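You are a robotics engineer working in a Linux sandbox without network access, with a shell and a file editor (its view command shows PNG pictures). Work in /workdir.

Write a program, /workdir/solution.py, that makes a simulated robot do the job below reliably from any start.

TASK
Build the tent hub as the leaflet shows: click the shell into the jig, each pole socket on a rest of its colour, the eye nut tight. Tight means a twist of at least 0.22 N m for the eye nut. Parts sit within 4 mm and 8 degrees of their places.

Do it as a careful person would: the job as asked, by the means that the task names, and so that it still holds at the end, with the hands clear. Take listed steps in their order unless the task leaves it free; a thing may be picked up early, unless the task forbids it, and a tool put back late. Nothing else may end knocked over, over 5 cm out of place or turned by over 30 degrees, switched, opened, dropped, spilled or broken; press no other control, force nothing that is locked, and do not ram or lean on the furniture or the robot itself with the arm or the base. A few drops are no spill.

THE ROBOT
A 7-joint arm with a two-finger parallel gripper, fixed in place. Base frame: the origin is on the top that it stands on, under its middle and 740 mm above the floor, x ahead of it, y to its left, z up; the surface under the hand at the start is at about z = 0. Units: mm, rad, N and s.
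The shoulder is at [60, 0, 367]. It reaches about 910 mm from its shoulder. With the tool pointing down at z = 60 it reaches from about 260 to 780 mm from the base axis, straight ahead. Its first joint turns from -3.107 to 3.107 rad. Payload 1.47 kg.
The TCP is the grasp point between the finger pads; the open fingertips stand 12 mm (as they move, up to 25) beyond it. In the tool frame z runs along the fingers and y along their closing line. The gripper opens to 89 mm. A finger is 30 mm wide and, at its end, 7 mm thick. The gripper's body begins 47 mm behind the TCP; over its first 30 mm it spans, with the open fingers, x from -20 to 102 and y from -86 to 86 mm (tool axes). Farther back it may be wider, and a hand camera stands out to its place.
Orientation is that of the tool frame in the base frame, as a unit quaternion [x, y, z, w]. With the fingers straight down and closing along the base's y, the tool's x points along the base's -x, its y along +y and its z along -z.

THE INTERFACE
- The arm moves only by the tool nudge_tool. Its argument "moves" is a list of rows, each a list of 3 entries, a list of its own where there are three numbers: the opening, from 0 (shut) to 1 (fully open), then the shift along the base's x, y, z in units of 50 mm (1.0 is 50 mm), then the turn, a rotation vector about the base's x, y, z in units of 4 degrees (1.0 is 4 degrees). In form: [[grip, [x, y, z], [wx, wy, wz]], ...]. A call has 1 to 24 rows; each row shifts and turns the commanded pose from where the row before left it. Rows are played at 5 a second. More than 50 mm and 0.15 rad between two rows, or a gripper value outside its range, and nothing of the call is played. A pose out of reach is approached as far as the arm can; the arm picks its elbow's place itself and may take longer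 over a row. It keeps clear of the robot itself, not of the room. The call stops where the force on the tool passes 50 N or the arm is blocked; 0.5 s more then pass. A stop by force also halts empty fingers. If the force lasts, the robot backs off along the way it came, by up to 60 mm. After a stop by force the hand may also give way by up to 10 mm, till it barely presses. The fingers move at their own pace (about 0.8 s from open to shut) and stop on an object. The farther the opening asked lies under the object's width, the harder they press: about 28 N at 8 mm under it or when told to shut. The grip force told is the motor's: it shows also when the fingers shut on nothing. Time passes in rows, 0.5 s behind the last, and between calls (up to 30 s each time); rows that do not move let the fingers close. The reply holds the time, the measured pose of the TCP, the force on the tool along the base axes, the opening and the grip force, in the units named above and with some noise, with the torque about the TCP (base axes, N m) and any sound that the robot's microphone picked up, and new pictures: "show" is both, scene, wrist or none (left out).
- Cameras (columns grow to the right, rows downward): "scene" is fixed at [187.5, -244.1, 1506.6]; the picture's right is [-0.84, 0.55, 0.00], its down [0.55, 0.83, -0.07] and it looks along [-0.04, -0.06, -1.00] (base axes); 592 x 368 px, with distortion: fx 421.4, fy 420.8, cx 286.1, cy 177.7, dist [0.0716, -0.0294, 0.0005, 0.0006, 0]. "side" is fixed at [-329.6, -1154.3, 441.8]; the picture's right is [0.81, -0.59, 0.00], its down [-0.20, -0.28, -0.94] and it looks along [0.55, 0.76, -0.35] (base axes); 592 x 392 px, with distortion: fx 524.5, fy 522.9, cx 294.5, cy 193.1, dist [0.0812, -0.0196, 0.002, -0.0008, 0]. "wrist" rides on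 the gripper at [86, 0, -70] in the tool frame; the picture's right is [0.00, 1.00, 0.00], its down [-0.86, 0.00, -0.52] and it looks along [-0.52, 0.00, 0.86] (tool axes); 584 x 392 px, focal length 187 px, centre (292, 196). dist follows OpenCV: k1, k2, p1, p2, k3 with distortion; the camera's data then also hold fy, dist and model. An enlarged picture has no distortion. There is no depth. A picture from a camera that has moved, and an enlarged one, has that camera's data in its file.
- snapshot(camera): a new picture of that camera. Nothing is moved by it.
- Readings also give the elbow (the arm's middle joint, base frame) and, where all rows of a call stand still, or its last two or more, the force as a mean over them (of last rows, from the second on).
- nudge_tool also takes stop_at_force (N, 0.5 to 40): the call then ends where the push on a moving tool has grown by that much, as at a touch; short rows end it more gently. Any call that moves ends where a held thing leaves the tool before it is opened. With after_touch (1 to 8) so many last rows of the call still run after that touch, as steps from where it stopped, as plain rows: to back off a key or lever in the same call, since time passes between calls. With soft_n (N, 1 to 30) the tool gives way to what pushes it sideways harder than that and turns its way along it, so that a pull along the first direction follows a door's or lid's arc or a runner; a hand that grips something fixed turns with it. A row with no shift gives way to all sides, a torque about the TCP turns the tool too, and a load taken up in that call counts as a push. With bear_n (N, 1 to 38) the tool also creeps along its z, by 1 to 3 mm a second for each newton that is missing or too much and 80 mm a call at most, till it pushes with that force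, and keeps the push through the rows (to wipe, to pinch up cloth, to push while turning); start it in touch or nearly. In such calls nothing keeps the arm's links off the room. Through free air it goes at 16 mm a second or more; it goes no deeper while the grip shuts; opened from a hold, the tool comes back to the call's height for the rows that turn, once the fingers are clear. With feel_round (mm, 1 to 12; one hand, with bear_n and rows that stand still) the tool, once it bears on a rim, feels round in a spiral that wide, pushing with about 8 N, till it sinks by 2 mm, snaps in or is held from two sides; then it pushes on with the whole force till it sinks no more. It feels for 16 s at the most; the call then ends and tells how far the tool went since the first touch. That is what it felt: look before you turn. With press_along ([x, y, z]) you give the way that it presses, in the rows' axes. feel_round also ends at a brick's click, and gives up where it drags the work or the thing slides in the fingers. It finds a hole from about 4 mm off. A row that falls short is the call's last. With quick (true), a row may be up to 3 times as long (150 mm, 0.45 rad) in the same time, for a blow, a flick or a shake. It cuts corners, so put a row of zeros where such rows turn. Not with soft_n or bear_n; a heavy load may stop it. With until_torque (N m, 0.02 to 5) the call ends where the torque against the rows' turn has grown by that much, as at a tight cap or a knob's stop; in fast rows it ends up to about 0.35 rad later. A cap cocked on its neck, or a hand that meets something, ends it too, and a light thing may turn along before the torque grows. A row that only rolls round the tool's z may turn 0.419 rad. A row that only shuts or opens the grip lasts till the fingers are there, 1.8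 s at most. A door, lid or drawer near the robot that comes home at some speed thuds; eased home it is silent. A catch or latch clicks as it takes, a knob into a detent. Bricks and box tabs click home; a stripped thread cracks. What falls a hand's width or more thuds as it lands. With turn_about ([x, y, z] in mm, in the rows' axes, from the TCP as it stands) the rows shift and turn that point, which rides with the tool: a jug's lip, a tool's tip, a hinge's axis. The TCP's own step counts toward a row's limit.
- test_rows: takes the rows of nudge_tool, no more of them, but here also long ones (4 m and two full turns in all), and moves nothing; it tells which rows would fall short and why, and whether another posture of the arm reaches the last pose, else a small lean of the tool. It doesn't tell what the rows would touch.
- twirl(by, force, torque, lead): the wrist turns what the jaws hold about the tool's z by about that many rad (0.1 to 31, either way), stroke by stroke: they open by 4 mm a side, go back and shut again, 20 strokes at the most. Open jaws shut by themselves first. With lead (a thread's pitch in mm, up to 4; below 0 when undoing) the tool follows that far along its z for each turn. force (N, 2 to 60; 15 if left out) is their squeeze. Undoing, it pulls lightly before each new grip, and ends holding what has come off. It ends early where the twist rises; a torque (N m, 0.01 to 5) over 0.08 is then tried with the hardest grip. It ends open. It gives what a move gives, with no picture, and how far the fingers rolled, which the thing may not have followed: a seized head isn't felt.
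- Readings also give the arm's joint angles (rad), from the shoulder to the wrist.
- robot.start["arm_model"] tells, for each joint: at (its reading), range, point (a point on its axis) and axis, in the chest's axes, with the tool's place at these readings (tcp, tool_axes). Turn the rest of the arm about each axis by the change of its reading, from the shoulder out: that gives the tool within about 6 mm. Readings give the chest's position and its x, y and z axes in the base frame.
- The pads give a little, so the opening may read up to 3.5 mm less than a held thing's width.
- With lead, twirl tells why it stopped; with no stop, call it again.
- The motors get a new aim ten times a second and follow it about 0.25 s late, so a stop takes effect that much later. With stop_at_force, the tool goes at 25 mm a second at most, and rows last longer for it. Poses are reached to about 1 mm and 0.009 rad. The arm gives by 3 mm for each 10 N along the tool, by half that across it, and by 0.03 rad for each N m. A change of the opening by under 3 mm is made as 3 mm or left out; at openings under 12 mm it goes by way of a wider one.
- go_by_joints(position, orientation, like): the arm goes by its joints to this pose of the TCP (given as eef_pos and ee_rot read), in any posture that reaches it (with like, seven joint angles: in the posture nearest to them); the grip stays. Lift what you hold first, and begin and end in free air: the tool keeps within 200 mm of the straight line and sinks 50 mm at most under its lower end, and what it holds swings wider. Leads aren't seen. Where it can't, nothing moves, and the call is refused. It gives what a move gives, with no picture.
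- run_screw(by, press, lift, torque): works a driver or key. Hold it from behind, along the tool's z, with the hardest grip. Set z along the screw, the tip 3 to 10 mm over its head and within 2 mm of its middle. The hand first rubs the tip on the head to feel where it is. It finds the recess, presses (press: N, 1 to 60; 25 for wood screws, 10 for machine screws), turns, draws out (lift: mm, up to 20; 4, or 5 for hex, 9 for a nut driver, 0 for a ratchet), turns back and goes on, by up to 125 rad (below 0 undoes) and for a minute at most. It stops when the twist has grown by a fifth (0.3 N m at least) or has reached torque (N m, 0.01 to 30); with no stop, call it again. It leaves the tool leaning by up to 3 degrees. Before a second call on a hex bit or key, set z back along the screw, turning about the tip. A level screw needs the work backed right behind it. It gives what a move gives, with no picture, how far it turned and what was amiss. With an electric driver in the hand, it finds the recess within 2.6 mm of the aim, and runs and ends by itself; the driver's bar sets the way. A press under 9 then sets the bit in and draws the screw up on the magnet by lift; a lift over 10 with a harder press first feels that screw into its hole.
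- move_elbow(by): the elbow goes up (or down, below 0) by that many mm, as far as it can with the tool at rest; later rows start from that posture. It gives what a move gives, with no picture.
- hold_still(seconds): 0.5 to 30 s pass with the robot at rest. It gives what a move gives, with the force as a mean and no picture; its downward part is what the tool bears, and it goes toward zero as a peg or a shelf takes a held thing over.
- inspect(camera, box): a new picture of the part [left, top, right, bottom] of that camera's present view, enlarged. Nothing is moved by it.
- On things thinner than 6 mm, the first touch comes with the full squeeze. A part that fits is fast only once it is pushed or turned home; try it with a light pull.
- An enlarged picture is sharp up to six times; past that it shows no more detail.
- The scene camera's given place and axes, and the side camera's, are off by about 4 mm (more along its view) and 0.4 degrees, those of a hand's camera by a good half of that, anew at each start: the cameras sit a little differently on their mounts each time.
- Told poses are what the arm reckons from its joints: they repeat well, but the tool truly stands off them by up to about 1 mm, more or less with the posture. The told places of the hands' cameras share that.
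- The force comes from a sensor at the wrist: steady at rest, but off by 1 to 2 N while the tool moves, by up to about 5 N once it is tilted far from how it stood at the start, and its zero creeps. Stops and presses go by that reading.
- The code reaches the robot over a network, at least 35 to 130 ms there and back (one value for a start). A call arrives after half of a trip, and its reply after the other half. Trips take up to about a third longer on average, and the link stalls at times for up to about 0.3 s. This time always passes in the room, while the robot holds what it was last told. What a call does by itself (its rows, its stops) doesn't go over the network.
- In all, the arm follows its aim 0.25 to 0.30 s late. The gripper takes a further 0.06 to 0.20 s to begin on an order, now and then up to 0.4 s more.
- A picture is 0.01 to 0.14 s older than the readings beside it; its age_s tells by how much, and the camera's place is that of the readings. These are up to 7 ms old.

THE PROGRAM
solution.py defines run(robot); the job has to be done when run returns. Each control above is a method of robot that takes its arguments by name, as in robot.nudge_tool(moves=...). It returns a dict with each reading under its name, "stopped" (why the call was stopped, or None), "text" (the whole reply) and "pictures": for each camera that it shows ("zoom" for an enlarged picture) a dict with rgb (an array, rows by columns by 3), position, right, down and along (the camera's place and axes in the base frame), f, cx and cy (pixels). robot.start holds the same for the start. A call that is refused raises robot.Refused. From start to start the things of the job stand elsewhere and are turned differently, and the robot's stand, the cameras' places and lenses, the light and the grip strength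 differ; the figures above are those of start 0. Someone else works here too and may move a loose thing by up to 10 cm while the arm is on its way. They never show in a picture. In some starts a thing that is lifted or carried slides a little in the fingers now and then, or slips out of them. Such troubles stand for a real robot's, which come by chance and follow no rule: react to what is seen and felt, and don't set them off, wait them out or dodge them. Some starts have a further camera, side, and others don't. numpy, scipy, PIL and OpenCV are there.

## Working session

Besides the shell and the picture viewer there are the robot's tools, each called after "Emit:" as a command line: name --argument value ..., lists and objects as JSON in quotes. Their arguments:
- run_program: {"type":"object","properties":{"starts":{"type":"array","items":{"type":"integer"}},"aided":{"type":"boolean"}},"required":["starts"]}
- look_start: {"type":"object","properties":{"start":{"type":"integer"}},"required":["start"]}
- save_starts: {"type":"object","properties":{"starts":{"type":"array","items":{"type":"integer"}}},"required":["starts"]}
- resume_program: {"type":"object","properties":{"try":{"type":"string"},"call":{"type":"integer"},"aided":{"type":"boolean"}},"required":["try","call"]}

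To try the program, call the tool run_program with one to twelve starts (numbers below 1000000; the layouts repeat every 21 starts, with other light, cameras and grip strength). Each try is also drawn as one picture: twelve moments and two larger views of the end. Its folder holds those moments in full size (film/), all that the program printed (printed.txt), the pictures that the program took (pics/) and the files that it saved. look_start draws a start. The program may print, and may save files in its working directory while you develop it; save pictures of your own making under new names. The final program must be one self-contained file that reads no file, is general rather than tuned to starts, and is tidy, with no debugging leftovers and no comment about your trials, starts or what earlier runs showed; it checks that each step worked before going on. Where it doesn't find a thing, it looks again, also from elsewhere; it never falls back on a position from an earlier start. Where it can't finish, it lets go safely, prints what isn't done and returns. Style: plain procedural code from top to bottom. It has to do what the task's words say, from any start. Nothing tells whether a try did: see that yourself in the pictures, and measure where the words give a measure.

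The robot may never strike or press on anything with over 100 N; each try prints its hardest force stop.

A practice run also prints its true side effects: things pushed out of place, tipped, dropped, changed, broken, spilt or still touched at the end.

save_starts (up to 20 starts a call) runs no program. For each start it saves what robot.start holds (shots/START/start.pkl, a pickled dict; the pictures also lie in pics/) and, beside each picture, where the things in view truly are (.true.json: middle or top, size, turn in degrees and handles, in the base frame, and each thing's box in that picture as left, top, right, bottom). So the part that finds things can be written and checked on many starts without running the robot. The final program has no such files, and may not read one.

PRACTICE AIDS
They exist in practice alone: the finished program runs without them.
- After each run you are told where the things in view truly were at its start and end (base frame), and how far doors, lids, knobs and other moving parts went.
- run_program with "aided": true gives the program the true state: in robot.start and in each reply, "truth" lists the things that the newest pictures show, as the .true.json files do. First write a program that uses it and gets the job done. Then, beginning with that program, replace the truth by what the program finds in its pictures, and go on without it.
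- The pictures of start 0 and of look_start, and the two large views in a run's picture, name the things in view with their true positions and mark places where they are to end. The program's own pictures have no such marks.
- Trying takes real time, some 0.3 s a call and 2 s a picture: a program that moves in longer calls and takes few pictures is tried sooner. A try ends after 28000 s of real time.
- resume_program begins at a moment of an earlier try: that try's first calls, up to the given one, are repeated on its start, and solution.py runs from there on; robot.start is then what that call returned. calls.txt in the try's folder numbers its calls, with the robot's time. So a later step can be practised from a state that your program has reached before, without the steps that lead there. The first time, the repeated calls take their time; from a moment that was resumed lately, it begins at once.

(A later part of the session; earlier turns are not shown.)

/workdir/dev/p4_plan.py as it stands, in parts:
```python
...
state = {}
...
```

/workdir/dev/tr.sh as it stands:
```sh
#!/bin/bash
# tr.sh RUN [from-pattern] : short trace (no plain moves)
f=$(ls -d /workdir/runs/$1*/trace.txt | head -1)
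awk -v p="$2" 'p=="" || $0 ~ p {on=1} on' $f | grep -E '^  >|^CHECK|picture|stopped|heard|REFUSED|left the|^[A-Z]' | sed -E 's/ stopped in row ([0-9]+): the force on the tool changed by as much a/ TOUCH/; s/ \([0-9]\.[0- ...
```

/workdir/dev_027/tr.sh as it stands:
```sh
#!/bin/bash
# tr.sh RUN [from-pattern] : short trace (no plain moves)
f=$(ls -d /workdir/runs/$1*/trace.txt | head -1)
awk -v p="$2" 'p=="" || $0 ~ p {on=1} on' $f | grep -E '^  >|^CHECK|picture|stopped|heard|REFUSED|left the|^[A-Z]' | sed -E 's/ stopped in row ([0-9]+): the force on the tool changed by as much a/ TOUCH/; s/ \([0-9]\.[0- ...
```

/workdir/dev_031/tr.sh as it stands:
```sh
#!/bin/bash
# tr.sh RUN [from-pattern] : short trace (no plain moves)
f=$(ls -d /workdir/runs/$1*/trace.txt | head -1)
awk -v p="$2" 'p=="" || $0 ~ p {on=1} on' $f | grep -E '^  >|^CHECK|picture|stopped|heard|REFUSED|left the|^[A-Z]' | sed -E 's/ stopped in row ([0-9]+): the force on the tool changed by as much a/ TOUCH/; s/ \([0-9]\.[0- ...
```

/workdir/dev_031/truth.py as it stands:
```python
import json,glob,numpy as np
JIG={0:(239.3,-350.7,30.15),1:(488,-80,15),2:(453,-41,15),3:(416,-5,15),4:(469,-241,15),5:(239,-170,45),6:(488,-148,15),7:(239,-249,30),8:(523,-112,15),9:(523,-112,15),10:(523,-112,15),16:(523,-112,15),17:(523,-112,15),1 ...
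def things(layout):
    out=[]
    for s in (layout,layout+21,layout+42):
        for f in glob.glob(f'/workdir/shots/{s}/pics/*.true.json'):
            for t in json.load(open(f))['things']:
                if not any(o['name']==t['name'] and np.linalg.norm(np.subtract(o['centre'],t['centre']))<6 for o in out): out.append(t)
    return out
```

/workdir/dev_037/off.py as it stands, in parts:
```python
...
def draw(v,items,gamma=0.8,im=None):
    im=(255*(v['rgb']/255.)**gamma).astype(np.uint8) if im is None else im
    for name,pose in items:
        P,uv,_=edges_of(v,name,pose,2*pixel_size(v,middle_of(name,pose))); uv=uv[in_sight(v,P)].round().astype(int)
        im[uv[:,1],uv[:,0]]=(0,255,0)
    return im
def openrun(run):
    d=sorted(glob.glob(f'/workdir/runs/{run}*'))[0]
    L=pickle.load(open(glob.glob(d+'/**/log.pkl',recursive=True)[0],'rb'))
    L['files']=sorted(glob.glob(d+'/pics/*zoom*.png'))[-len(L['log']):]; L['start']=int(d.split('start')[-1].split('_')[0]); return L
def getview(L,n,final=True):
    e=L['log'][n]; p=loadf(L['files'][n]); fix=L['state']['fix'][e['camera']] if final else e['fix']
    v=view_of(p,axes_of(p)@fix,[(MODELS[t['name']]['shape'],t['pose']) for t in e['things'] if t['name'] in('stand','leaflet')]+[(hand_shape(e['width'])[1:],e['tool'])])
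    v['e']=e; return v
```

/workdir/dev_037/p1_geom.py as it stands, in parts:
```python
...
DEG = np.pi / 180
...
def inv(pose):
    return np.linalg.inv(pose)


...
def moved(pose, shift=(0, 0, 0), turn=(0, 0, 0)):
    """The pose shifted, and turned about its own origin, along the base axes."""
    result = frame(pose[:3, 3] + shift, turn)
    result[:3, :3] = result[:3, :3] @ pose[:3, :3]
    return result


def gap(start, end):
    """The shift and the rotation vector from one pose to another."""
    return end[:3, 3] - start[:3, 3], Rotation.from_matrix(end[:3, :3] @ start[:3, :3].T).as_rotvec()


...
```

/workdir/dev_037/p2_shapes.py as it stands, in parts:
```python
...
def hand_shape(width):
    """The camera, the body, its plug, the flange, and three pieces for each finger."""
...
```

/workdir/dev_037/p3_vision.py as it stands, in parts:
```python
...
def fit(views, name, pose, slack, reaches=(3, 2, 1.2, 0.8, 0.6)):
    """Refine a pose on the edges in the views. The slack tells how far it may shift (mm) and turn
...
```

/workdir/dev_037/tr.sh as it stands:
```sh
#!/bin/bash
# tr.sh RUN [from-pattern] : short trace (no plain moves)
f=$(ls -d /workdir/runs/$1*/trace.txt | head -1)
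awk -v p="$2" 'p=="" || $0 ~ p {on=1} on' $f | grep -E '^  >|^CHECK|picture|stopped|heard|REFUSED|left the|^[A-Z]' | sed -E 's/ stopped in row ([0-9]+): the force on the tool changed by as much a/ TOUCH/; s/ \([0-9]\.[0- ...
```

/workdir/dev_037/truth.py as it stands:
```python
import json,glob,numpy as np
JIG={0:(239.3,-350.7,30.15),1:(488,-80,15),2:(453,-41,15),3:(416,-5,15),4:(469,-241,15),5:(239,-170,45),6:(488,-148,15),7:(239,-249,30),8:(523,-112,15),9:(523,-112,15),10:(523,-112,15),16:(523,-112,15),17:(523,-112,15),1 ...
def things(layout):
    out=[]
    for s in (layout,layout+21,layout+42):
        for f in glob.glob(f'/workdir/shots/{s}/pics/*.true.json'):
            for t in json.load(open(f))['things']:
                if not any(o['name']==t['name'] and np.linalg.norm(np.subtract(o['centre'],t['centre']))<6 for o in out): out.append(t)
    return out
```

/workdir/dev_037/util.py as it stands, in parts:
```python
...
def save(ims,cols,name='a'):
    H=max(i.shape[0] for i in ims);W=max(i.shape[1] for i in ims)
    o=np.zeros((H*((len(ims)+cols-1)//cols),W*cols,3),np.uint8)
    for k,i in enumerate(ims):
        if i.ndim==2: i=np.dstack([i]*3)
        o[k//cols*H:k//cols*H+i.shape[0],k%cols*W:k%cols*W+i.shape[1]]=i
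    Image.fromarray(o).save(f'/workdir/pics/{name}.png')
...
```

```bash
cd /workdir; W=220 dev/tr.sh 040_start72 'handle red' | head -90
```

```text
CHECKPOINT handle red socket call 79
  > plan_pick red socket seat cost 2.5 [399.5 266.9  27.2] tilt 0.0 yaw 45.2 op 29.8
[p22]   > refit red socket q 0.57 [402.9 271.3   8.9] tilt 90.0 yaw -134.5 moved [-0.2  0.9 -0. ]
  > refit red socket q 0.62 [400.9 139.5   8.9] tilt 89.8 yaw -14.7 moved [-0.6  0.1  0. ]
  > plan_pick red socket seat cost 1.0 [399.3 267.7  27.2] tilt 0.0 yaw 45.5 op 29.8
  > pick red socket seat True
89 go_by   t217 [467.4 117.1 107.1] F [1.1, -2.2, -0.4] T 0.01 w 0.0 22.3 [ 0.28  0.29 -0.    2.43  0.    0.42 -0.31] the held thing left the tool; the commanded pose is now the  heard: thud | stopped: the held thing lef
[p23] [p24] [p25]   > locate red socket mark 0.11 [396.3 123.8   8.8] tilt 89.9 yaw -17.4
  > plan_pick red socket seat cost inf False op None
  > plan_pick red socket seat cost inf False op None
  > plan_pick red socket shift cost inf False op None
  > plan_pick red socket shift cost inf False op None
CHECKPOINT handle red socket call 99
[p26]   > refit red socket q 0.60 [396.5 123.6   9. ] tilt 90.0 yaw -17.1 moved [ -4.4 -15.9   0.1]
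  > refit socket rest q 0.42 [317.1  84.4  -0. ] tilt 0.0 yaw -45.0 moved [-1.1  0.  -0. ]
  > refit blue socket q 0.63 [299.8  96.2  17. ] tilt 90.0 yaw 44.3 moved [-0.9  0.7 -0. ]
  > refit blue socket q 0.14 [505.8  99.7   9. ] tilt 89.9 yaw 21.6 moved [ 3.1 -3.   0. ]
  > refit red socket q 0.60 [396.5 123.5   8.8] tilt 89.9 yaw -17.1 moved [ 0.1 -0.3  0. ]
  > plan_pick red socket shift cost 3.3 [401.3 122.1  27.3] tilt 0.0 yaw -17.1 op 29.8
  > plan_pick red socket seat cost 3.6 [401.3 122.1  27.3] tilt 0.0 yaw -17.1 op 29.8
  > plan_pick red socket seat cost 3.6 [401.2 122.   27.1] tilt 0.0 yaw -17.1 op 29.8
CHECKPOINT handle red socket call 102
  > plan_pick red socket seat cost 3.6 [401.3 122.1  27.3] tilt 0.0 yaw -17.1 op 29.8
[p27]   > refit red socket q 0.65 [396.5 123.6   9. ] tilt 90.0 yaw -17.4 moved [0. 0. 0.]
  > refit socket rest q 0.42 [316.1  85.6  -0. ] tilt 0.0 yaw -45.0 moved [-1.   1.2 -0. ]
  > refit blue socket q 0.44 [299.9  96.4  17. ] tilt 90.0 yaw 44.7 moved [ 0.1  0.2 -0. ]
  > refit red socket q 0.65 [396.5 123.6   8.8] tilt 89.9 yaw -17.3 moved [0.  0.1 0. ]
  > plan_pick red socket seat cost 2.8 [406.1 120.6  27.3] tilt 0.0 yaw -17.4 op 29.8
  > pick red socket seat True
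[p28]   > examine_held red socket True [-9.7  0.  19. ] change [0.1 0.1 0. ] turn [ 0.  -0.1  0. ] q [0.64 0.64 0.65 0.65]
118 nudge 13 {'stop_at_force': 4} t274 [ 502.  -189.5   45.3] F [0.1, -0.2, 0.3] T 0.0 w 17.9 28.2  stopped in row 13: the force on the tool changed by as much  
  > set_down left 0.7 part [ 505.  -180.8   26.7] tilt 88.7 yaw -104.9 target [ 505.4 -180.3   26. ] tilt 88.5 yaw -105.1
[p29]   > in_place red socket True q 0.60 off [-0.5  0.7 -0. ] turn [-0.5  0.1  0.2]
  > plan_pick red socket seat cost 5.1 [406.  120.6  27.1] tilt 0.0 yaw 162.7 op 29.8
CHECKPOINT handle red socket call 121
  > plan_pick red socket seat cost 5.1 [406.  120.6  27.1] tilt 0.0 yaw 162.7 op 29.8
[p30]   > refit red socket q 0.07 [396.1 124.5   8.8] tilt 89.9 yaw -16.5 moved [-0.4  1.  -0. ]
  > pick red socket seat False
[p31] [p32] [p33]   > locate red socket mark -0.27 [497.3 103.2  32.2] tilt 57.2 yaw -151.9
[p34]   > adopt  best left: [(-0.18, 'red socket', array([ 422., -145.,   21.])), (-0.27, 'red socket', array([ 416., -120.,   21.]))]
[p35]   > adopt  best left: [(-0.18, 'red socket', array([ 422., -145.,   21.])), (-0.19, 'red socket', array([ 424., -144.,   21.]))]
[p36]   > adopt  best left: [(-0.18, 'red socket', array([ 422., -145.,   21.])), (-0.19, 'red socket', array([ 424., -144.,   21.]))]
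[p37]   > adopt  best left: [(-0.18, 'red socket', array([ 422., -145.,   21.])), (-0.19, 'red socket', array([ 424., -144.,   21.]))]
[p38]   > adopt  best left: [(-0.18, 'red socket', array([ 422., -145.,   21.])), (-0.19, 'red socket', array([ 424., -144.,   21.]))]
[p39]   > adopt  best left: [(-0.18, 'red socket', array([ 422., -145.,   21.])), (-0.19, 'red socket', array([ 424., -144.,   21.]))]
[p40]   > adopt  best left: [(-0.18, 'red socket', array([ 422., -145.,   21.])), (-0.19, 'red socket', array([ 424., -144.,   21.]))]
[p41]   > adopt  best left: [(-0.18, 'red socket', array([ 422., -145.,   21.])), (-0.19, 'red socket', array([ 424., -144.,   21.]))]
[p42]   > adopt  best left: [(-0.18, 'red socket', array([ 422., -145.,   21.])), (-0.19, 'red socket', array([ 424., -144.,   21.]))]
[p43]   > adopt  best left: [(-0.18, 'red socket', array([ 422., -145.,   21.])), (-0.19, 'red socket', array([ 424., -144.,   21.]))]
[p44]   > adopt  best left: [(-0.18, 'red socket', array([ 422., -145.,   21.])), (-0.19, 'red socket', array([ 424., -144.,   21.]))]
[p45]   > adopt  best left: [(-0.18, 'red socket', array([ 422., -145.,   21.])), (-0.19, 'red socket', array([ 424., -144.,   21.]))]
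[p46]   > adopt  best left: [(-0.18, 'red socket', array([ 422., -145.,   21.])), (-0.19, 'red socket', array([ 424., -144.,   21.]))]
[p47]   > adopt  best left: [(-0.18, 'red socket', array([ 422., -145.,   21.])), (-0.19, 'red socket', array([ 424., -144.,   21.]))]
[p48]   > adopt  best left: [(-0.18, 'red socket', array([ 422., -145.,   21.])), (-0.19, 'red socket', array([ 424., -144.,   21.]))]
[p49]   > adopt  best left: [(-0.18, 'red socket', array([ 422., -145.,   21.])), (-0.19, 'red socket', array([ 424., -144.,   21.]))]
[p50]   > adopt  best left: [(-0.18, 'red socket', array([ 422., -145.,   21.])), (-0.19, 'red socket', array([ 424., -144.,   21.]))]
[p51]   > adopt  best left: [(-0.18, 'red socket', array([ 422., -145.,   21.])), (-0.19, 'red socket', array([ 424., -144.,   21.]))]
[p52]   > adopt  best left: [(-0.18, 'red socket', array([ 422., -145.,   21.])), (-0.19, 'red socket', array([ 424., -144.,   21.]))]
[p53]   > adopt  best left: [(-0.18, 'red socket', array([ 422., -145.,   21.])), (-0.19, 'red socket', array([ 424., -144.,   21.]))]
[p54]   > adopt  best left: [(-0.18, 'red socket', array([ 422., -145.,   21.])), (-0.19, 'red socket', array([ 424., -144.,   21.]))]
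[p55]   > adopt  best left: [(-0.18, 'red socket', array([ 422., -145.,   21.])), (-0.19, 'red socket', array([ 424., -144.,   21.]))]
[p56]   > adopt  best left: [(-0.18, 'red socket', array([ 422., -145.,   21.])), (-0.19, 'red socket', array([ 424., -144.,   21.]))]
[p57]   > adopt  best left: [(-0.18, 'red socket', array([ 422., -145.,   21.])), (-0.19, 'red socket', array([ 424., -144.,   21.]))]
[p58]   > adopt  best left: [(-0.18, 'red socket', array([ 422., -145.,   21.])), (-0.19, 'red socket', array([ 424., -144.,   21.]))]
[p59]   > adopt  best left: [(-0.18, 'red socket', array([ 422., -145.,   21.])), (-0.19, 'red socket', array([ 424., -144.,   21.]))]
[p60]   > adopt  best left: [(-0.18, 'red socket', array([ 422., -145.,   21.])), (-0.19, 'red socket', array([ 424., -144.,   21.]))]
[p61]   > adopt  best left: [(-0.18, 'red socket', array([ 422., -145.,   21.])), (-0.19, 'red socket', array([ 424., -144.,   21.]))]
[p62]   > adopt  best left: [(-0.18, 'red socket', array([ 422., -145.,   21.])), (-0.19, 'red socket', array([ 424., -144.,   21.]))]
[p63]   > adopt  best left: [(-0.18, 'red socket', array([ 422., -145.,   21.])), (-0.19, 'red socket', array([ 424., -144.,   21.]))]
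  > adopt  best left: [(-0.18, 'red socket', array([ 422., -145.,   21.])), (-0.19, 'red socket', array([ 424., -144.,   21.]))]
  > survey missing ['red socket'] (38.6s)
[p64] [p65] [p66]   > locate red socket mark -0.32 [510.8 102.6  41.2] tilt 55.4 yaw -157.9
[p67]   > adopt  best left: [(-0.19, 'red socket', array([ 430., -173.,   21.])), (-0.2, 'red socket', array([ 422., -145.,   21.]))]
[p68]   > adopt  best left: [(-0.19, 'red socket', array([ 430., -173.,   21.])), (-0.2, 'red socket', array([ 422., -145.,   21.]))]
[p69]   > adopt  best left: [(-0.19, 'red socket', array([ 430., -173.,   21.])), (-0.2, 'red socket', array([ 422., -145.,   21.]))]
[p70]   > adopt  best left: [(-0.19, 'red socket', array([ 430., -173.,   21.])), (-0.2, 'red socket', array([ 422., -145.,   21.]))]
[p71]   > adopt  best left: [(-0.19, 'red socket', array([ 430., -173.,   21.])), (-0.2, 'red socket', array([ 422., -145.,   21.]))]
[p72]   > adopt  best left: [(-0.19, 'red socket', array([ 430., -173.,   21.])), (-0.2, 'red socket', array([ 422., -145.,   21.]))]
[p73]   > adopt  best left: [(-0.19, 'red socket', array([ 430., -173.,   21.])), (-0.2, 'red socket', array([ 422., -145.,   21.]))]
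[p74]   > adopt  best left: [(-0.19, 'red socket', array([ 430., -173.,   21.])), (-0.2, 'red socket', array([ 422., -145.,   21.]))]
[p75]   > adopt  best left: [(-0.19, 'red socket', array([ 430., -173.,   21.])), (-0.2, 'red socket', array([ 422., -145.,   21.]))]
[p76]   > adopt  best left: [(-0.19, 'red socket', array([ 430., -173.,   21.])), (-0.2, 'red socket', array([ 422., -145.,   21.]))]
[p77]   > adopt  best left: [(-0.19, 'red socket', array([ 430., -173.,   21.])), (-0.2, 'red socket', array([ 422., -145.,   21.]))]
[p78]   > adopt  best left: [(-0.19, 'red socket', array([ 430., -173.,   21.])), (-0.2, 'red socket', array([ 422., -145.,   21.]))]
[p79]   > adopt  best left: [(-0.19, 'red socket', array([ 430., -173.,   21.])), (-0.2, 'red socket', array([ 422., -145.,   21.]))]
[p80]   > adopt  best left: [(-0.19, 'red socket', array([ 430., -173.,   21.])), (-0.2, 'red socket', array([ 422., -145.,   21.]))]
[p81]   > adopt  best left: [(-0.19, 'red socket', array([ 430., -173.,   21.])), (-0.2, 'red socket', array([ 422., -145.,   21.]))]
[p82]   > adopt  best left: [(-0.19, 'red socket', array([ 430., -173.,   21.])), (-0.2, 'red socket', array([ 422., -145.,   21.]))]
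[p83]   > adopt  best left: [(-0.19, 'red socket', array([ 430., -173.,   21.])), (-0.2, 'red socket', array([ 422., -145.,   21.]))]
[p84]   > adopt  best left: [(-0.19, 'red socket', array([ 430., -173.,   21.])), (-0.2, 'red socket', array([ 422., -145.,   21.]))]
```

```bash
cd /workdir; cat dev/views.py | head -40; python3 dev/views.py 040_start68 3 0.9 56-58; cp pics/a.png pics/a68.png; RAW=1 python3 dev/views.py 040_start72 3 0.9 23-25; cp pics/a.png pics/a72.png;  RAW=1 python3 dev/views.py 040_start72 3 0.9 31-33; cp pics/a.png pics/b72.png; grep -n -A14 '^240 ' runs/040_start68/trace.txt | cut -c1-330
```

```text
import sys; sys.path.insert(0,'/workdir/dev')
from off import *
# views.py RUN cols scale n n n ... : pictures with the state known at the NEXT picture drawn in
L=openrun(sys.argv[1]); ims=[]; ns=[]
for a in sys.argv[4:]:
    ns+=list(range(int(a.split('-')[0]),int(a.split('-')[-1])+1))
for n in ns:
    v=getview(L,n); e=v['e']; nx=e.get('after',e)
    items=[(t['name'],t['pose']) for t in nx['things'] if t['name'] not in('stand','leaflet','jig') and not t.get('held')]
    if e['held']: items.append((e['held'],e['tool']@inv(nx['grip'])))
    items=[(a,b) for a,b in items if in_sight(v,b[None,:3,3]+3*Z).any() or np.linalg.norm((b-e['tool'])[:3,3])<120]
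    im=draw(v,items) if not __import__('os').environ.get('RAW') else draw(v,[])
    im=cv2.resize(im,None,fx=float(sys.argv[3]),fy=float(sys.argv[3]),interpolation=cv2.INTER_AREA); cv2.putText(im,str(n),(4,16),0,0.6,(255,0,255),2); ims.append(im)
save(ims,int(sys.argv[2]))
362:240 nudge 4  t466 [ 291.8 -330.    62.3] F [-0.1, -0.4, -0.5] T 0.0 w 30.0 27.6   
363-  > pick washer seat True (1.9s)
364-241 go_by   t468 [ 241.3 -169.4  139.7] F [0.1, -0.2, -0.3] T 0.02 w 30.0 28.6 [-0.77 -0.33  0.03  3.02 -0.    0.46 -1.35]  
365-242 picture 56 wrist zoom 5.6
366-  > examine_held washer True [-7.6 -0.  33. ] change [-7.9 -0.   5.7] turn [ 0.  -5.8  0. ] q [0.26 0.38 0.39 0.6 ] (0.2s)
367-243 nudge 1  t469 [ 244.6 -166.4  146. ] F [0.1, -0.5, -0.3] T 0.02 w 30.0 27.7   
368-244 nudge 4 {'stop_at_force': 8} t471 [ 245.2 -167.3  111.6] F [0.4, -0.7, 0.0] T 0.02 w 30.0 28.0   
369-245 nudge 1  t471 [ 244.9 -167.1  111.6] F [0.2, -0.5, 0.2] T 0.01 w 30.0 27.8   
370-246 nudge 13 {'stop_at_force': 4} t474 [ 244.5 -167.7   98.9] F [0.2, -0.7, -0.5] T 0.01 w 30.0 27.5  stopped in row 8: the force on the tool changed by as much a 
371-  > set_down left 11.1 part [ 240.  -169.2   64.8] tilt 0.3 yaw 15.1 target [ 240.1 -168.8   53.7] tilt 0.0 yaw 15.1 (0.0s)
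372-247 nudge 2 {'bear_n': 8, 'feel_round': 3, 'press_along': array([ 0,  0, -1])} t494 [ 242.8 -168.4   88.5] F [0.4, -1.2, 1.3] T 0.01 w 29.7 28.3  stopped in row 2: it sank and bears again, or is held from t mean force: [-0.17, -0.63, 7.81] | the tool went since the first touch: [-2.0, -1.0, -9.5]
373-248 nudge 1  t495 [ 242.9 -168.5   88.4] F [0.1, -1.0, 0.3] T 0.01 w 29.7 27.7   
374-249 nudge 1  t496 [ 243.8 -169.1   88.5] F [-0.2, -0.8, 0.0] T 0.01 w 38.4 0.1   mean force: [-0.09, -0.91, 0.07]
375-250 nudge 5  t498 [ 242.8 -168.9  146.6] F [0.5, -0.6, 0.3] T 0.03 w 38.4 0.0   
376-251 picture 57 wrist zoom 5.6
```

View /workdir/pics/a68.png

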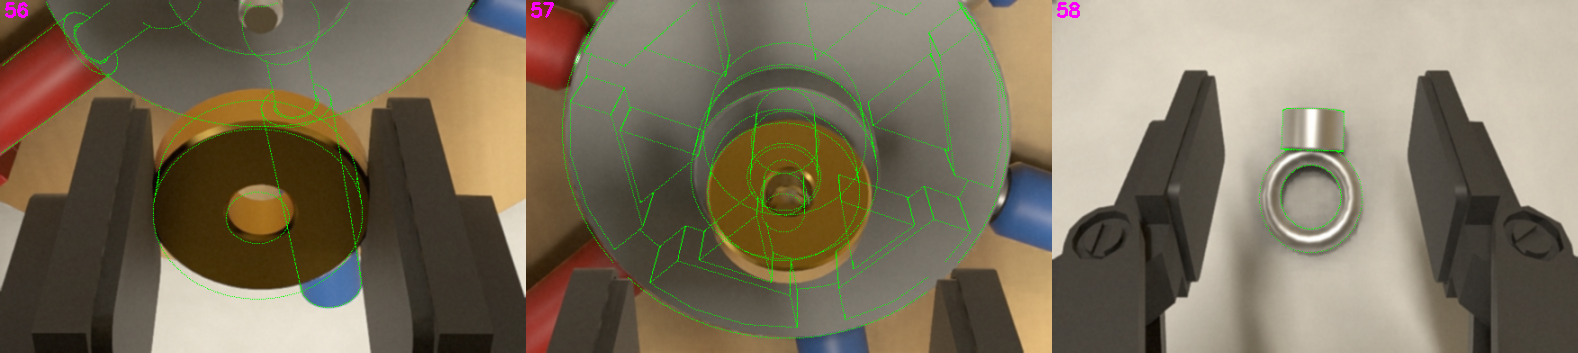

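View /workdir/pics/a72.png

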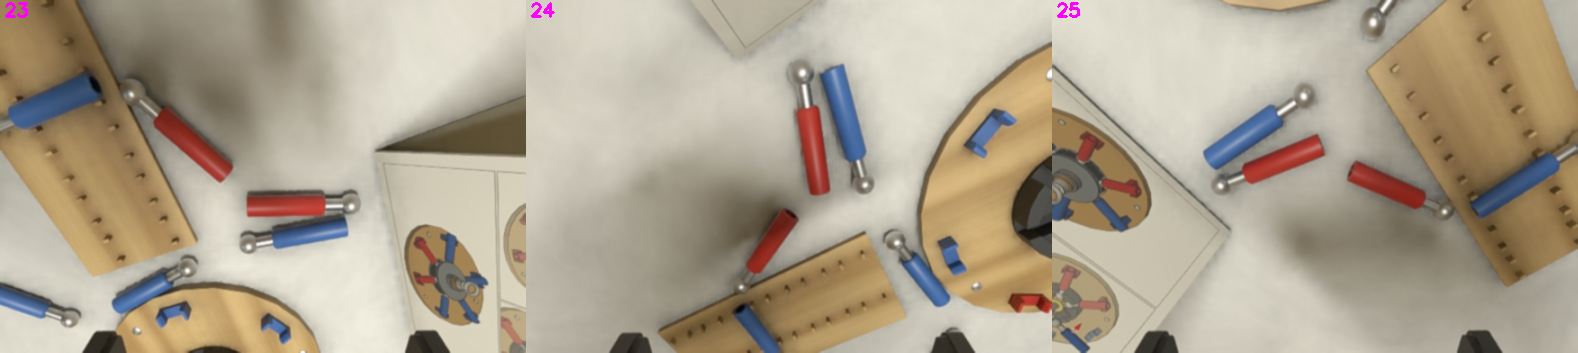

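View /workdir/pics/b72.png

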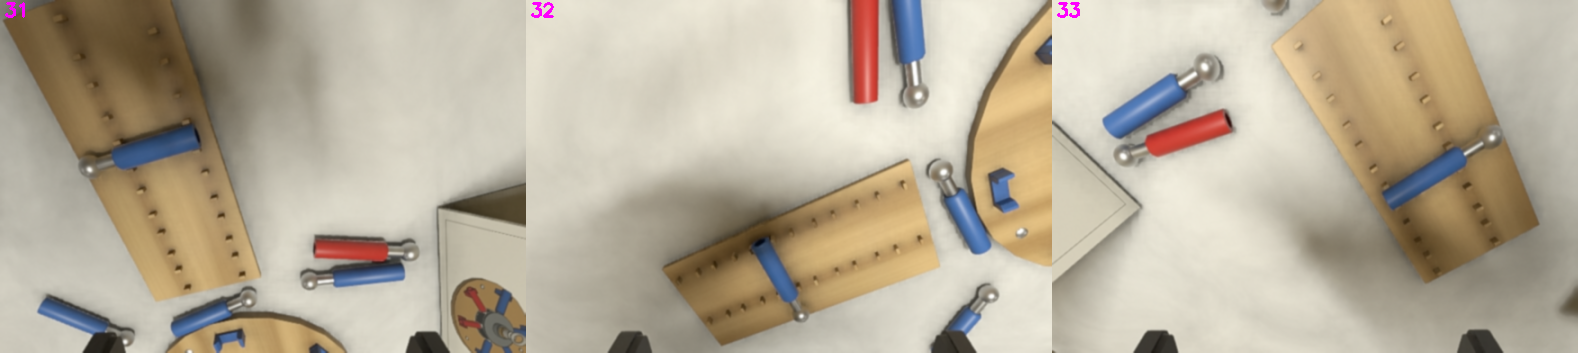

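```bash
cd /workdir; RAW=1 python3 dev/views.py 040_start68 3 0.9 55-57 61-63 67-69; grep -n -A40 '^284 ' runs/040_start68/trace.txt | cut -c1-200 | head -30
```

```text
425:284 nudge 4 {'stop_at_force': 8} t554 [ 241.6 -170.7  129.8] F [-1.0, -0.4, 1.9] T 0.01 w 8.1 27.8  stopped in row 4: the force on the tool changed by as much a 
426-  > set_down left 22.3 part [ 240.5 -169.5   83.7] tilt 0.2 yaw 105.1 target [ 240.1 -168.8   61.4] tilt 0.0 yaw 105.1 (0.0s)
427-285 nudge 1  t555 [ 241.2 -170.6  129.8] F [0.1, -0.7, 2.8] T 0.01 w 8.1 28.2   
428-286 nudge 6 {'until_torque': 0.15} t557 [ 241.9 -170.3  129.7] F [-0.2, -0.4, 3.0] T 0.02 w 8.1 28.0   
429-287 nudge 6 {'until_torque': 0.15} t559 [ 241.2 -170.   129.4] F [0.1, 0.2, 0.3] T 0.0 w 8.1 28.2   
430-288 nudge 6 {'until_torque': 0.15} t561 [ 241.1 -170.8  129.8] F [0.5, -0.2, 3.3] T 0.0 w 8.1 28.2   
431-289 nudge 6 {'until_torque': 0.15} t562 [ 241.1 -169.3  129.4] F [0.9, -0.6, 1.2] T 0.0 w 8.1 28.2   
432-290 nudge 6 {'until_torque': 0.15} t564 [ 242.1 -169.7  129.6] F [0.1, -0.2, 3.1] T 0.01 w 8.1 28.1   
433-291 nudge 6 {'until_torque': 0.15} t566 [ 242.4 -170.   129.5] F [1.8, -0.1, 3.4] T 0.01 w 8.1 28.2   
434-292 nudge 1  t567 [ 241.7 -169.6  129.8] F [1.0, -0.8, 1.5] T 0.01 w 8.1 27.6   
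435-293 nudge 1  t568 [ 242.  -169.   129.7] F [0.2, -0.9, 0.7] T 0.01 w 8.1 27.9   
436-294 nudge 1  t568 [ 242.  -168.9  130.5] F [0.2, -0.1, -0.4] T 0.01 w 8.1 27.8   
437-295 nudge 14  t572 [ 240.8 -169.4  179.3] F [-0.2, -0.4, -0.5] T 0.01 w 8.1 28.3   
438-296 go_by   t579 [ 241.3 -170.1  179.7] F [0.0, -0.5, -0.5] T 0.0 w 8.1 27.6 [-0.71 -0.52 -0.05  2.99 -0.05  0.67 -2.55]  
439-297 picture 62 wrist zoom 4.3
440-  > examine_held eye nut True [-0.6 -0.1 46.4] change [ -0.9  -0.2 -13.3] turn [0.2 0.9 0.4] q [0.33 0.33 0.34 0.56] (0.2s)
441-298 nudge 1  t580 [ 241.4 -168.9  166.3] F [0.0, -0.8, -0.4] T 0.0 w 8.1 27.9   
442-299 nudge 4 {'stop_at_force': 8} t583 [ 241.5 -169.4  129.5] F [-0.2, -0.3, 1.0] T 0.02 w 8.1 27.9  stopped in row 4: the force on the tool changed by as much a 
443-  > set_down left 21.2 part [ 241.  -169.8   82.6] tilt 0.3 yaw 105.0 target [ 240.1 -168.8   61.4] tilt 0.0 yaw 105.1 (0.0s)
444-300 nudge 1  t584 [ 241.2 -169.4  129.4] F [0.0, -0.6, 3.4] T 0.0 w 8.1 27.8   
445-301 nudge 6 {'until_torque': 0.15} t585 [ 242.6 -169.1  129.5] F [0.3, 0.2, 3.5] T 0.01 w 8.1 27.4   
446-302 nudge 6 {'until_torque': 0.15} t587 [ 242.9 -170.   129.8] F [0.3, -1.1, 2.5] T 0.01 w 8.1 28.2   
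447-303 nudge 6 {'until_torque': 0.15} t589 [ 242.9 -170.7  129.5] F [0.5, -0.7, 3.3] T 0.01 w 8.1 27.5   
448-304 nudge 6 {'until_torque': 0.15} t591 [ 242.5 -171.8  130.1] F [0.1, -0.2, 2.8] T 0.01 w 8.1 28.0   
449-305 nudge 6 {'until_torque': 0.15} t592 [ 241.5 -171.4  129.9] F [-0.4, -0.7, 3.5] T 0.01 w 8.1 28.0   
450-306 nudge 6 {'until_torque': 0.15} t594 [ 240.9 -170.6  129.9] F [-0.1, -0.5, 0.4] T 0.02 w 8.1 28.0   
451-307 nudge 1  t595 [ 239.8 -170.1  129.9] F [0.3, -1.2, -0.1] T 0.01 w 8.1 28.2   
452-308 nudge 1  t596 [ 239.8 -170.1  130.6] F [0.3, -0.3, -0.6] T 0.01 w 8.1 28.1   
453-309 nudge 1  t597 [ 239.9 -170.1  130.6] F [0.5, -0.6, -0.8] T 0.02 w 8.1 27.9   
454-310 nudge 1  t597 [ 240.  -170.3  131.6] F [0.0, -0.2, -0.5] T 0.01 w 8.1 27.9   
```

View /workdir/pics/a.png

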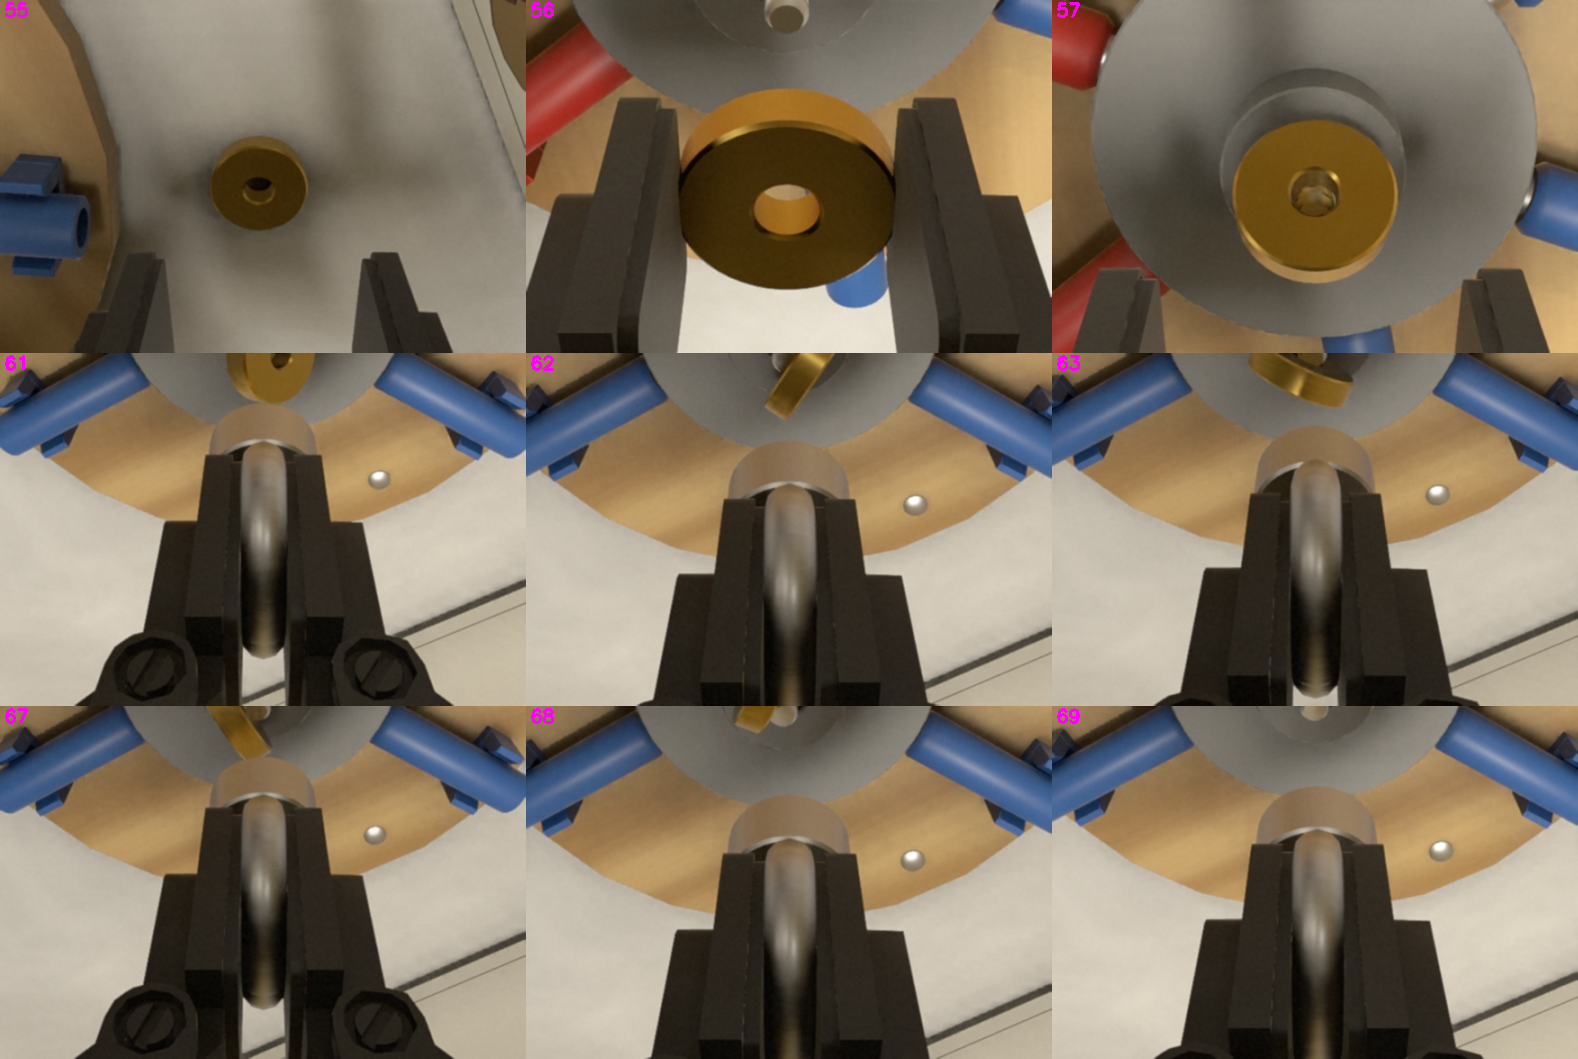

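```bash
cd /workdir; cat dev/off.py; cat > dev/t_w68.py <<'EOF'
import sys; sys.path.insert(0,'/workdir/dev')
from off import *
L=openrun('040_start68')
v=getview(L,56); e=v['e']
print(e['tool'].round(2), e['width'], v['f'], inv(e['grip']).round(2))
name='washer'; pose=inv(e['grip'])
view=dict(v); view['pose']=state['mount']@e['fix']; view['edges only']=True; view['screens']=[(hand_shape(e['width'])[1:],np.eye(4))]
print((inv(e['tool'])@e['pose']).round(2), view['pose'].round(2))
res=[]
for dx in (-9,-6,-3,0,3):
  for dz in (0,3,6):
    for pitch in (-10,0,10):
      p,q=fit([view],name,moved(pose,[dx,0,dz],pitch*DEG*Y),[3,0.5,3,0.02,0.1,0.05],(2.5,2.5,1.5,1,0.7,0.5,0.5))
      res.append((q,*gap(pose,p)[0],*(gap(pose,p)[1]/DEG),p))
res.sort(key=lambda r:-r[0])
for r in res[:45:3]: print(np.round(r[:7],2))
save([draw(view,[(name,p)]) for p in (pose,res[0][7],inv(e['after']['grip']))],3)
EOF
python3 dev/t_w68.py
```

```text
import sys,time,pickle,json,glob; sys.path.insert(0,'/workdir/dev')
from util import load,loadf,save
from truth import things as true_things, JIG
for f in ('p1_geom','p2_shapes','p3_vision','p4_plan','p5_move','p6_find','tr'): exec(compile(open(f'/workdir/dev/{f}.py').read(),f,'exec'))
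np.set_printoptions(precision=2, suppress=True, linewidth=200)
def draw(v,items,gamma=0.8,im=None):
    im=(255*(v['rgb']/255.)**gamma).astype(np.uint8) if im is None else im
    for name,pose in items:
        P,uv,_=edges_of(v,name,pose,2*pixel_size(v,middle_of(name,pose))); uv=uv[in_sight(v,P)].round().astype(int)
        im[uv[:,1],uv[:,0]]=(0,255,0)
    return im
def openrun(run):
    d=sorted(glob.glob(f'/workdir/runs/{run}*'))[0]
    L=pickle.load(open(glob.glob(d+'/**/log.pkl',recursive=True)[0],'rb'))
    L['files']=sorted(glob.glob(d+'/pics/*zoom*.png'))[-len(L['log']):]; L['start']=int(d.split('start')[-1].split('_')[0]); return L
def getview(L,n,final=True):
    e=L['log'][n]; p=loadf(L['files'][n]); fix=L['state']['fix'][e['camera']] if final else e['fix']
    v=view_of(p,axes_of(p)@fix,[(MODELS[t['name']]['shape'],t['pose']) for t in e['things'] if t['name'] in('stand','leaflet')]+[(hand_shape(e['width'])[1:],e['tool'])])
    v['e']=e; return v
[[   0.82    0.57   -0.01  240.4 ]
 [   0.57   -0.82   -0.01 -168.3 ]
 [  -0.01   -0.     -1.    139.2 ]
 [   0.      0.      0.      1.  ]] 30.0 1032.7 [[ 0.94  0.34 -0.01  0.22]
 [ 0.34 -0.94 -0.    0.01]
 [-0.01 -0.   -1.   27.3 ]
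 [ 0.    0.    0.    1.  ]]Traceback (most recent call last):
  File "/workdir/dev/t_w68.py", line 7, in <module>
    view=dict(v); view['pose']=state['mount']@e['fix']; view['edges only']=True; view['screens']=[(hand_shape(e['width'])[1:],np.eye(4))]
                               ~~~~~^^^^^^^^^
KeyError: 'mount'
```

View /workdir/pics/a.png

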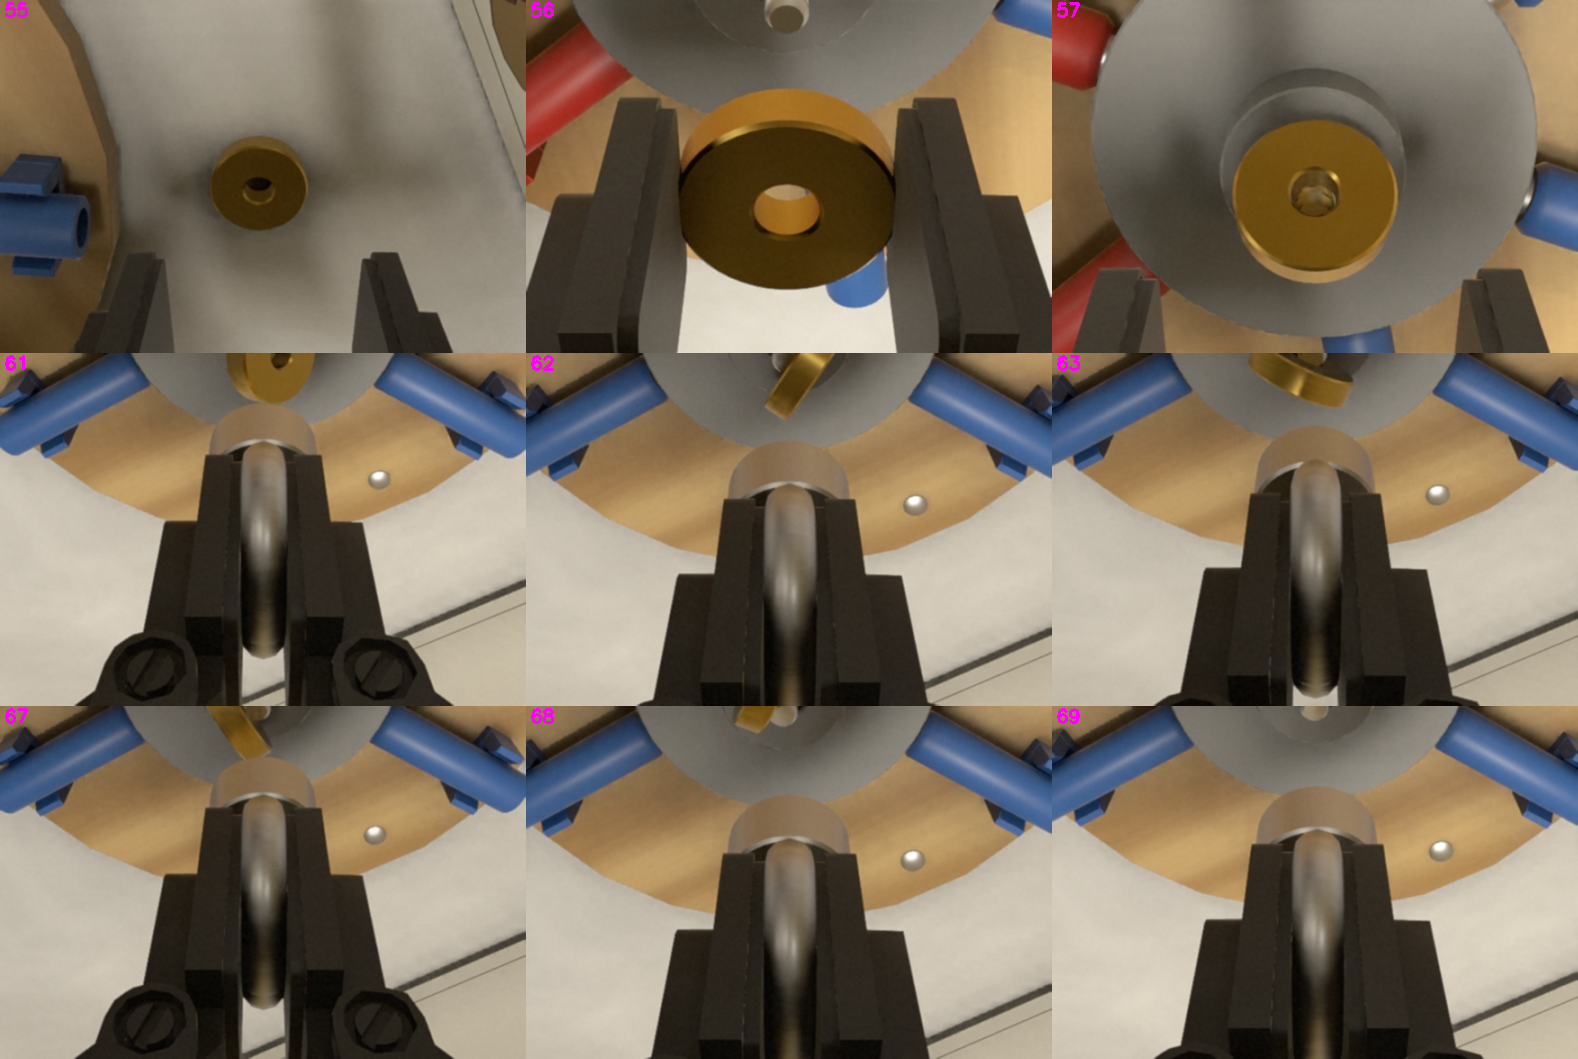

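```bash
cd /workdir; sed -i "s/state\['mount'\]/L['state']['mount']/" dev/t_w68.py; python3 dev/t_w68.py
```

```text
[[   0.82    0.57   -0.01  240.4 ]
 [   0.57   -0.82   -0.01 -168.3 ]
 [  -0.01   -0.     -1.    139.2 ]
 [   0.      0.      0.      1.  ]] 30.0 1032.7 [[ 0.94  0.34 -0.01  0.22]
 [ 0.34 -0.94 -0.    0.01]
 [-0.01 -0.   -1.   27.3 ]
 [ 0.    0.    0.    1.  ]]
[[ -0.    -0.86  -0.52  85.02]
 [  1.     0.    -0.    -0.11]
 [  0.    -0.52   0.86 -73.91]
 [  0.     0.     0.     1.  ]] [[  0.    -0.86  -0.52  83.71]
 [  1.     0.    -0.    -0.61]
 [  0.    -0.52   0.86 -74.26]
 [  0.     0.     0.     1.  ]]
[ 0.73 -3.43 -0.05  1.3   0.01 -1.77  0.  ]
[ 0.72 -2.63 -0.06  0.49 -0.02 -1.08 -0.  ]
[ 0.71 -4.59 -0.03  2.47 -0.02 -2.79 -0.  ]
[ 0.7  -2.07 -0.05 -0.23 -0.04  2.32  0.01]
[ 0.69 -5.46 -0.04  3.3  -0.02 -3.86 -0.02]
[ 0.56 -2.85 -0.02  2.61 -0.1   7.77  0.07]
[ 0.5  -8.01 -0.03  3.68 -0.12 11.32  0.12]
[  0.48  -2.58  -0.01   1.53  -0.02 -15.54  -0.03]
[  0.46  -0.35   0.03  -0.68  -0.13 -12.86  -0.16]
[ 0.39  0.02  0.    4.34 -0.1   0.6   0.01]
[ 0.37 -2.42 -0.01  5.9  -0.09 -4.35 -0.02]
[ 0.37 -0.98 -0.04  4.36 -0.05 -2.85 -0.  ]
[ 0.36  3.17 -0.01  3.81 -0.01  9.37  0.01]
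[ 0.35 -0.96 -0.02  7.54 -0.01  4.51  0.01]
[ 0.27  3.01 -0.08  6.33  0.01 -8.53  0.  ]
```

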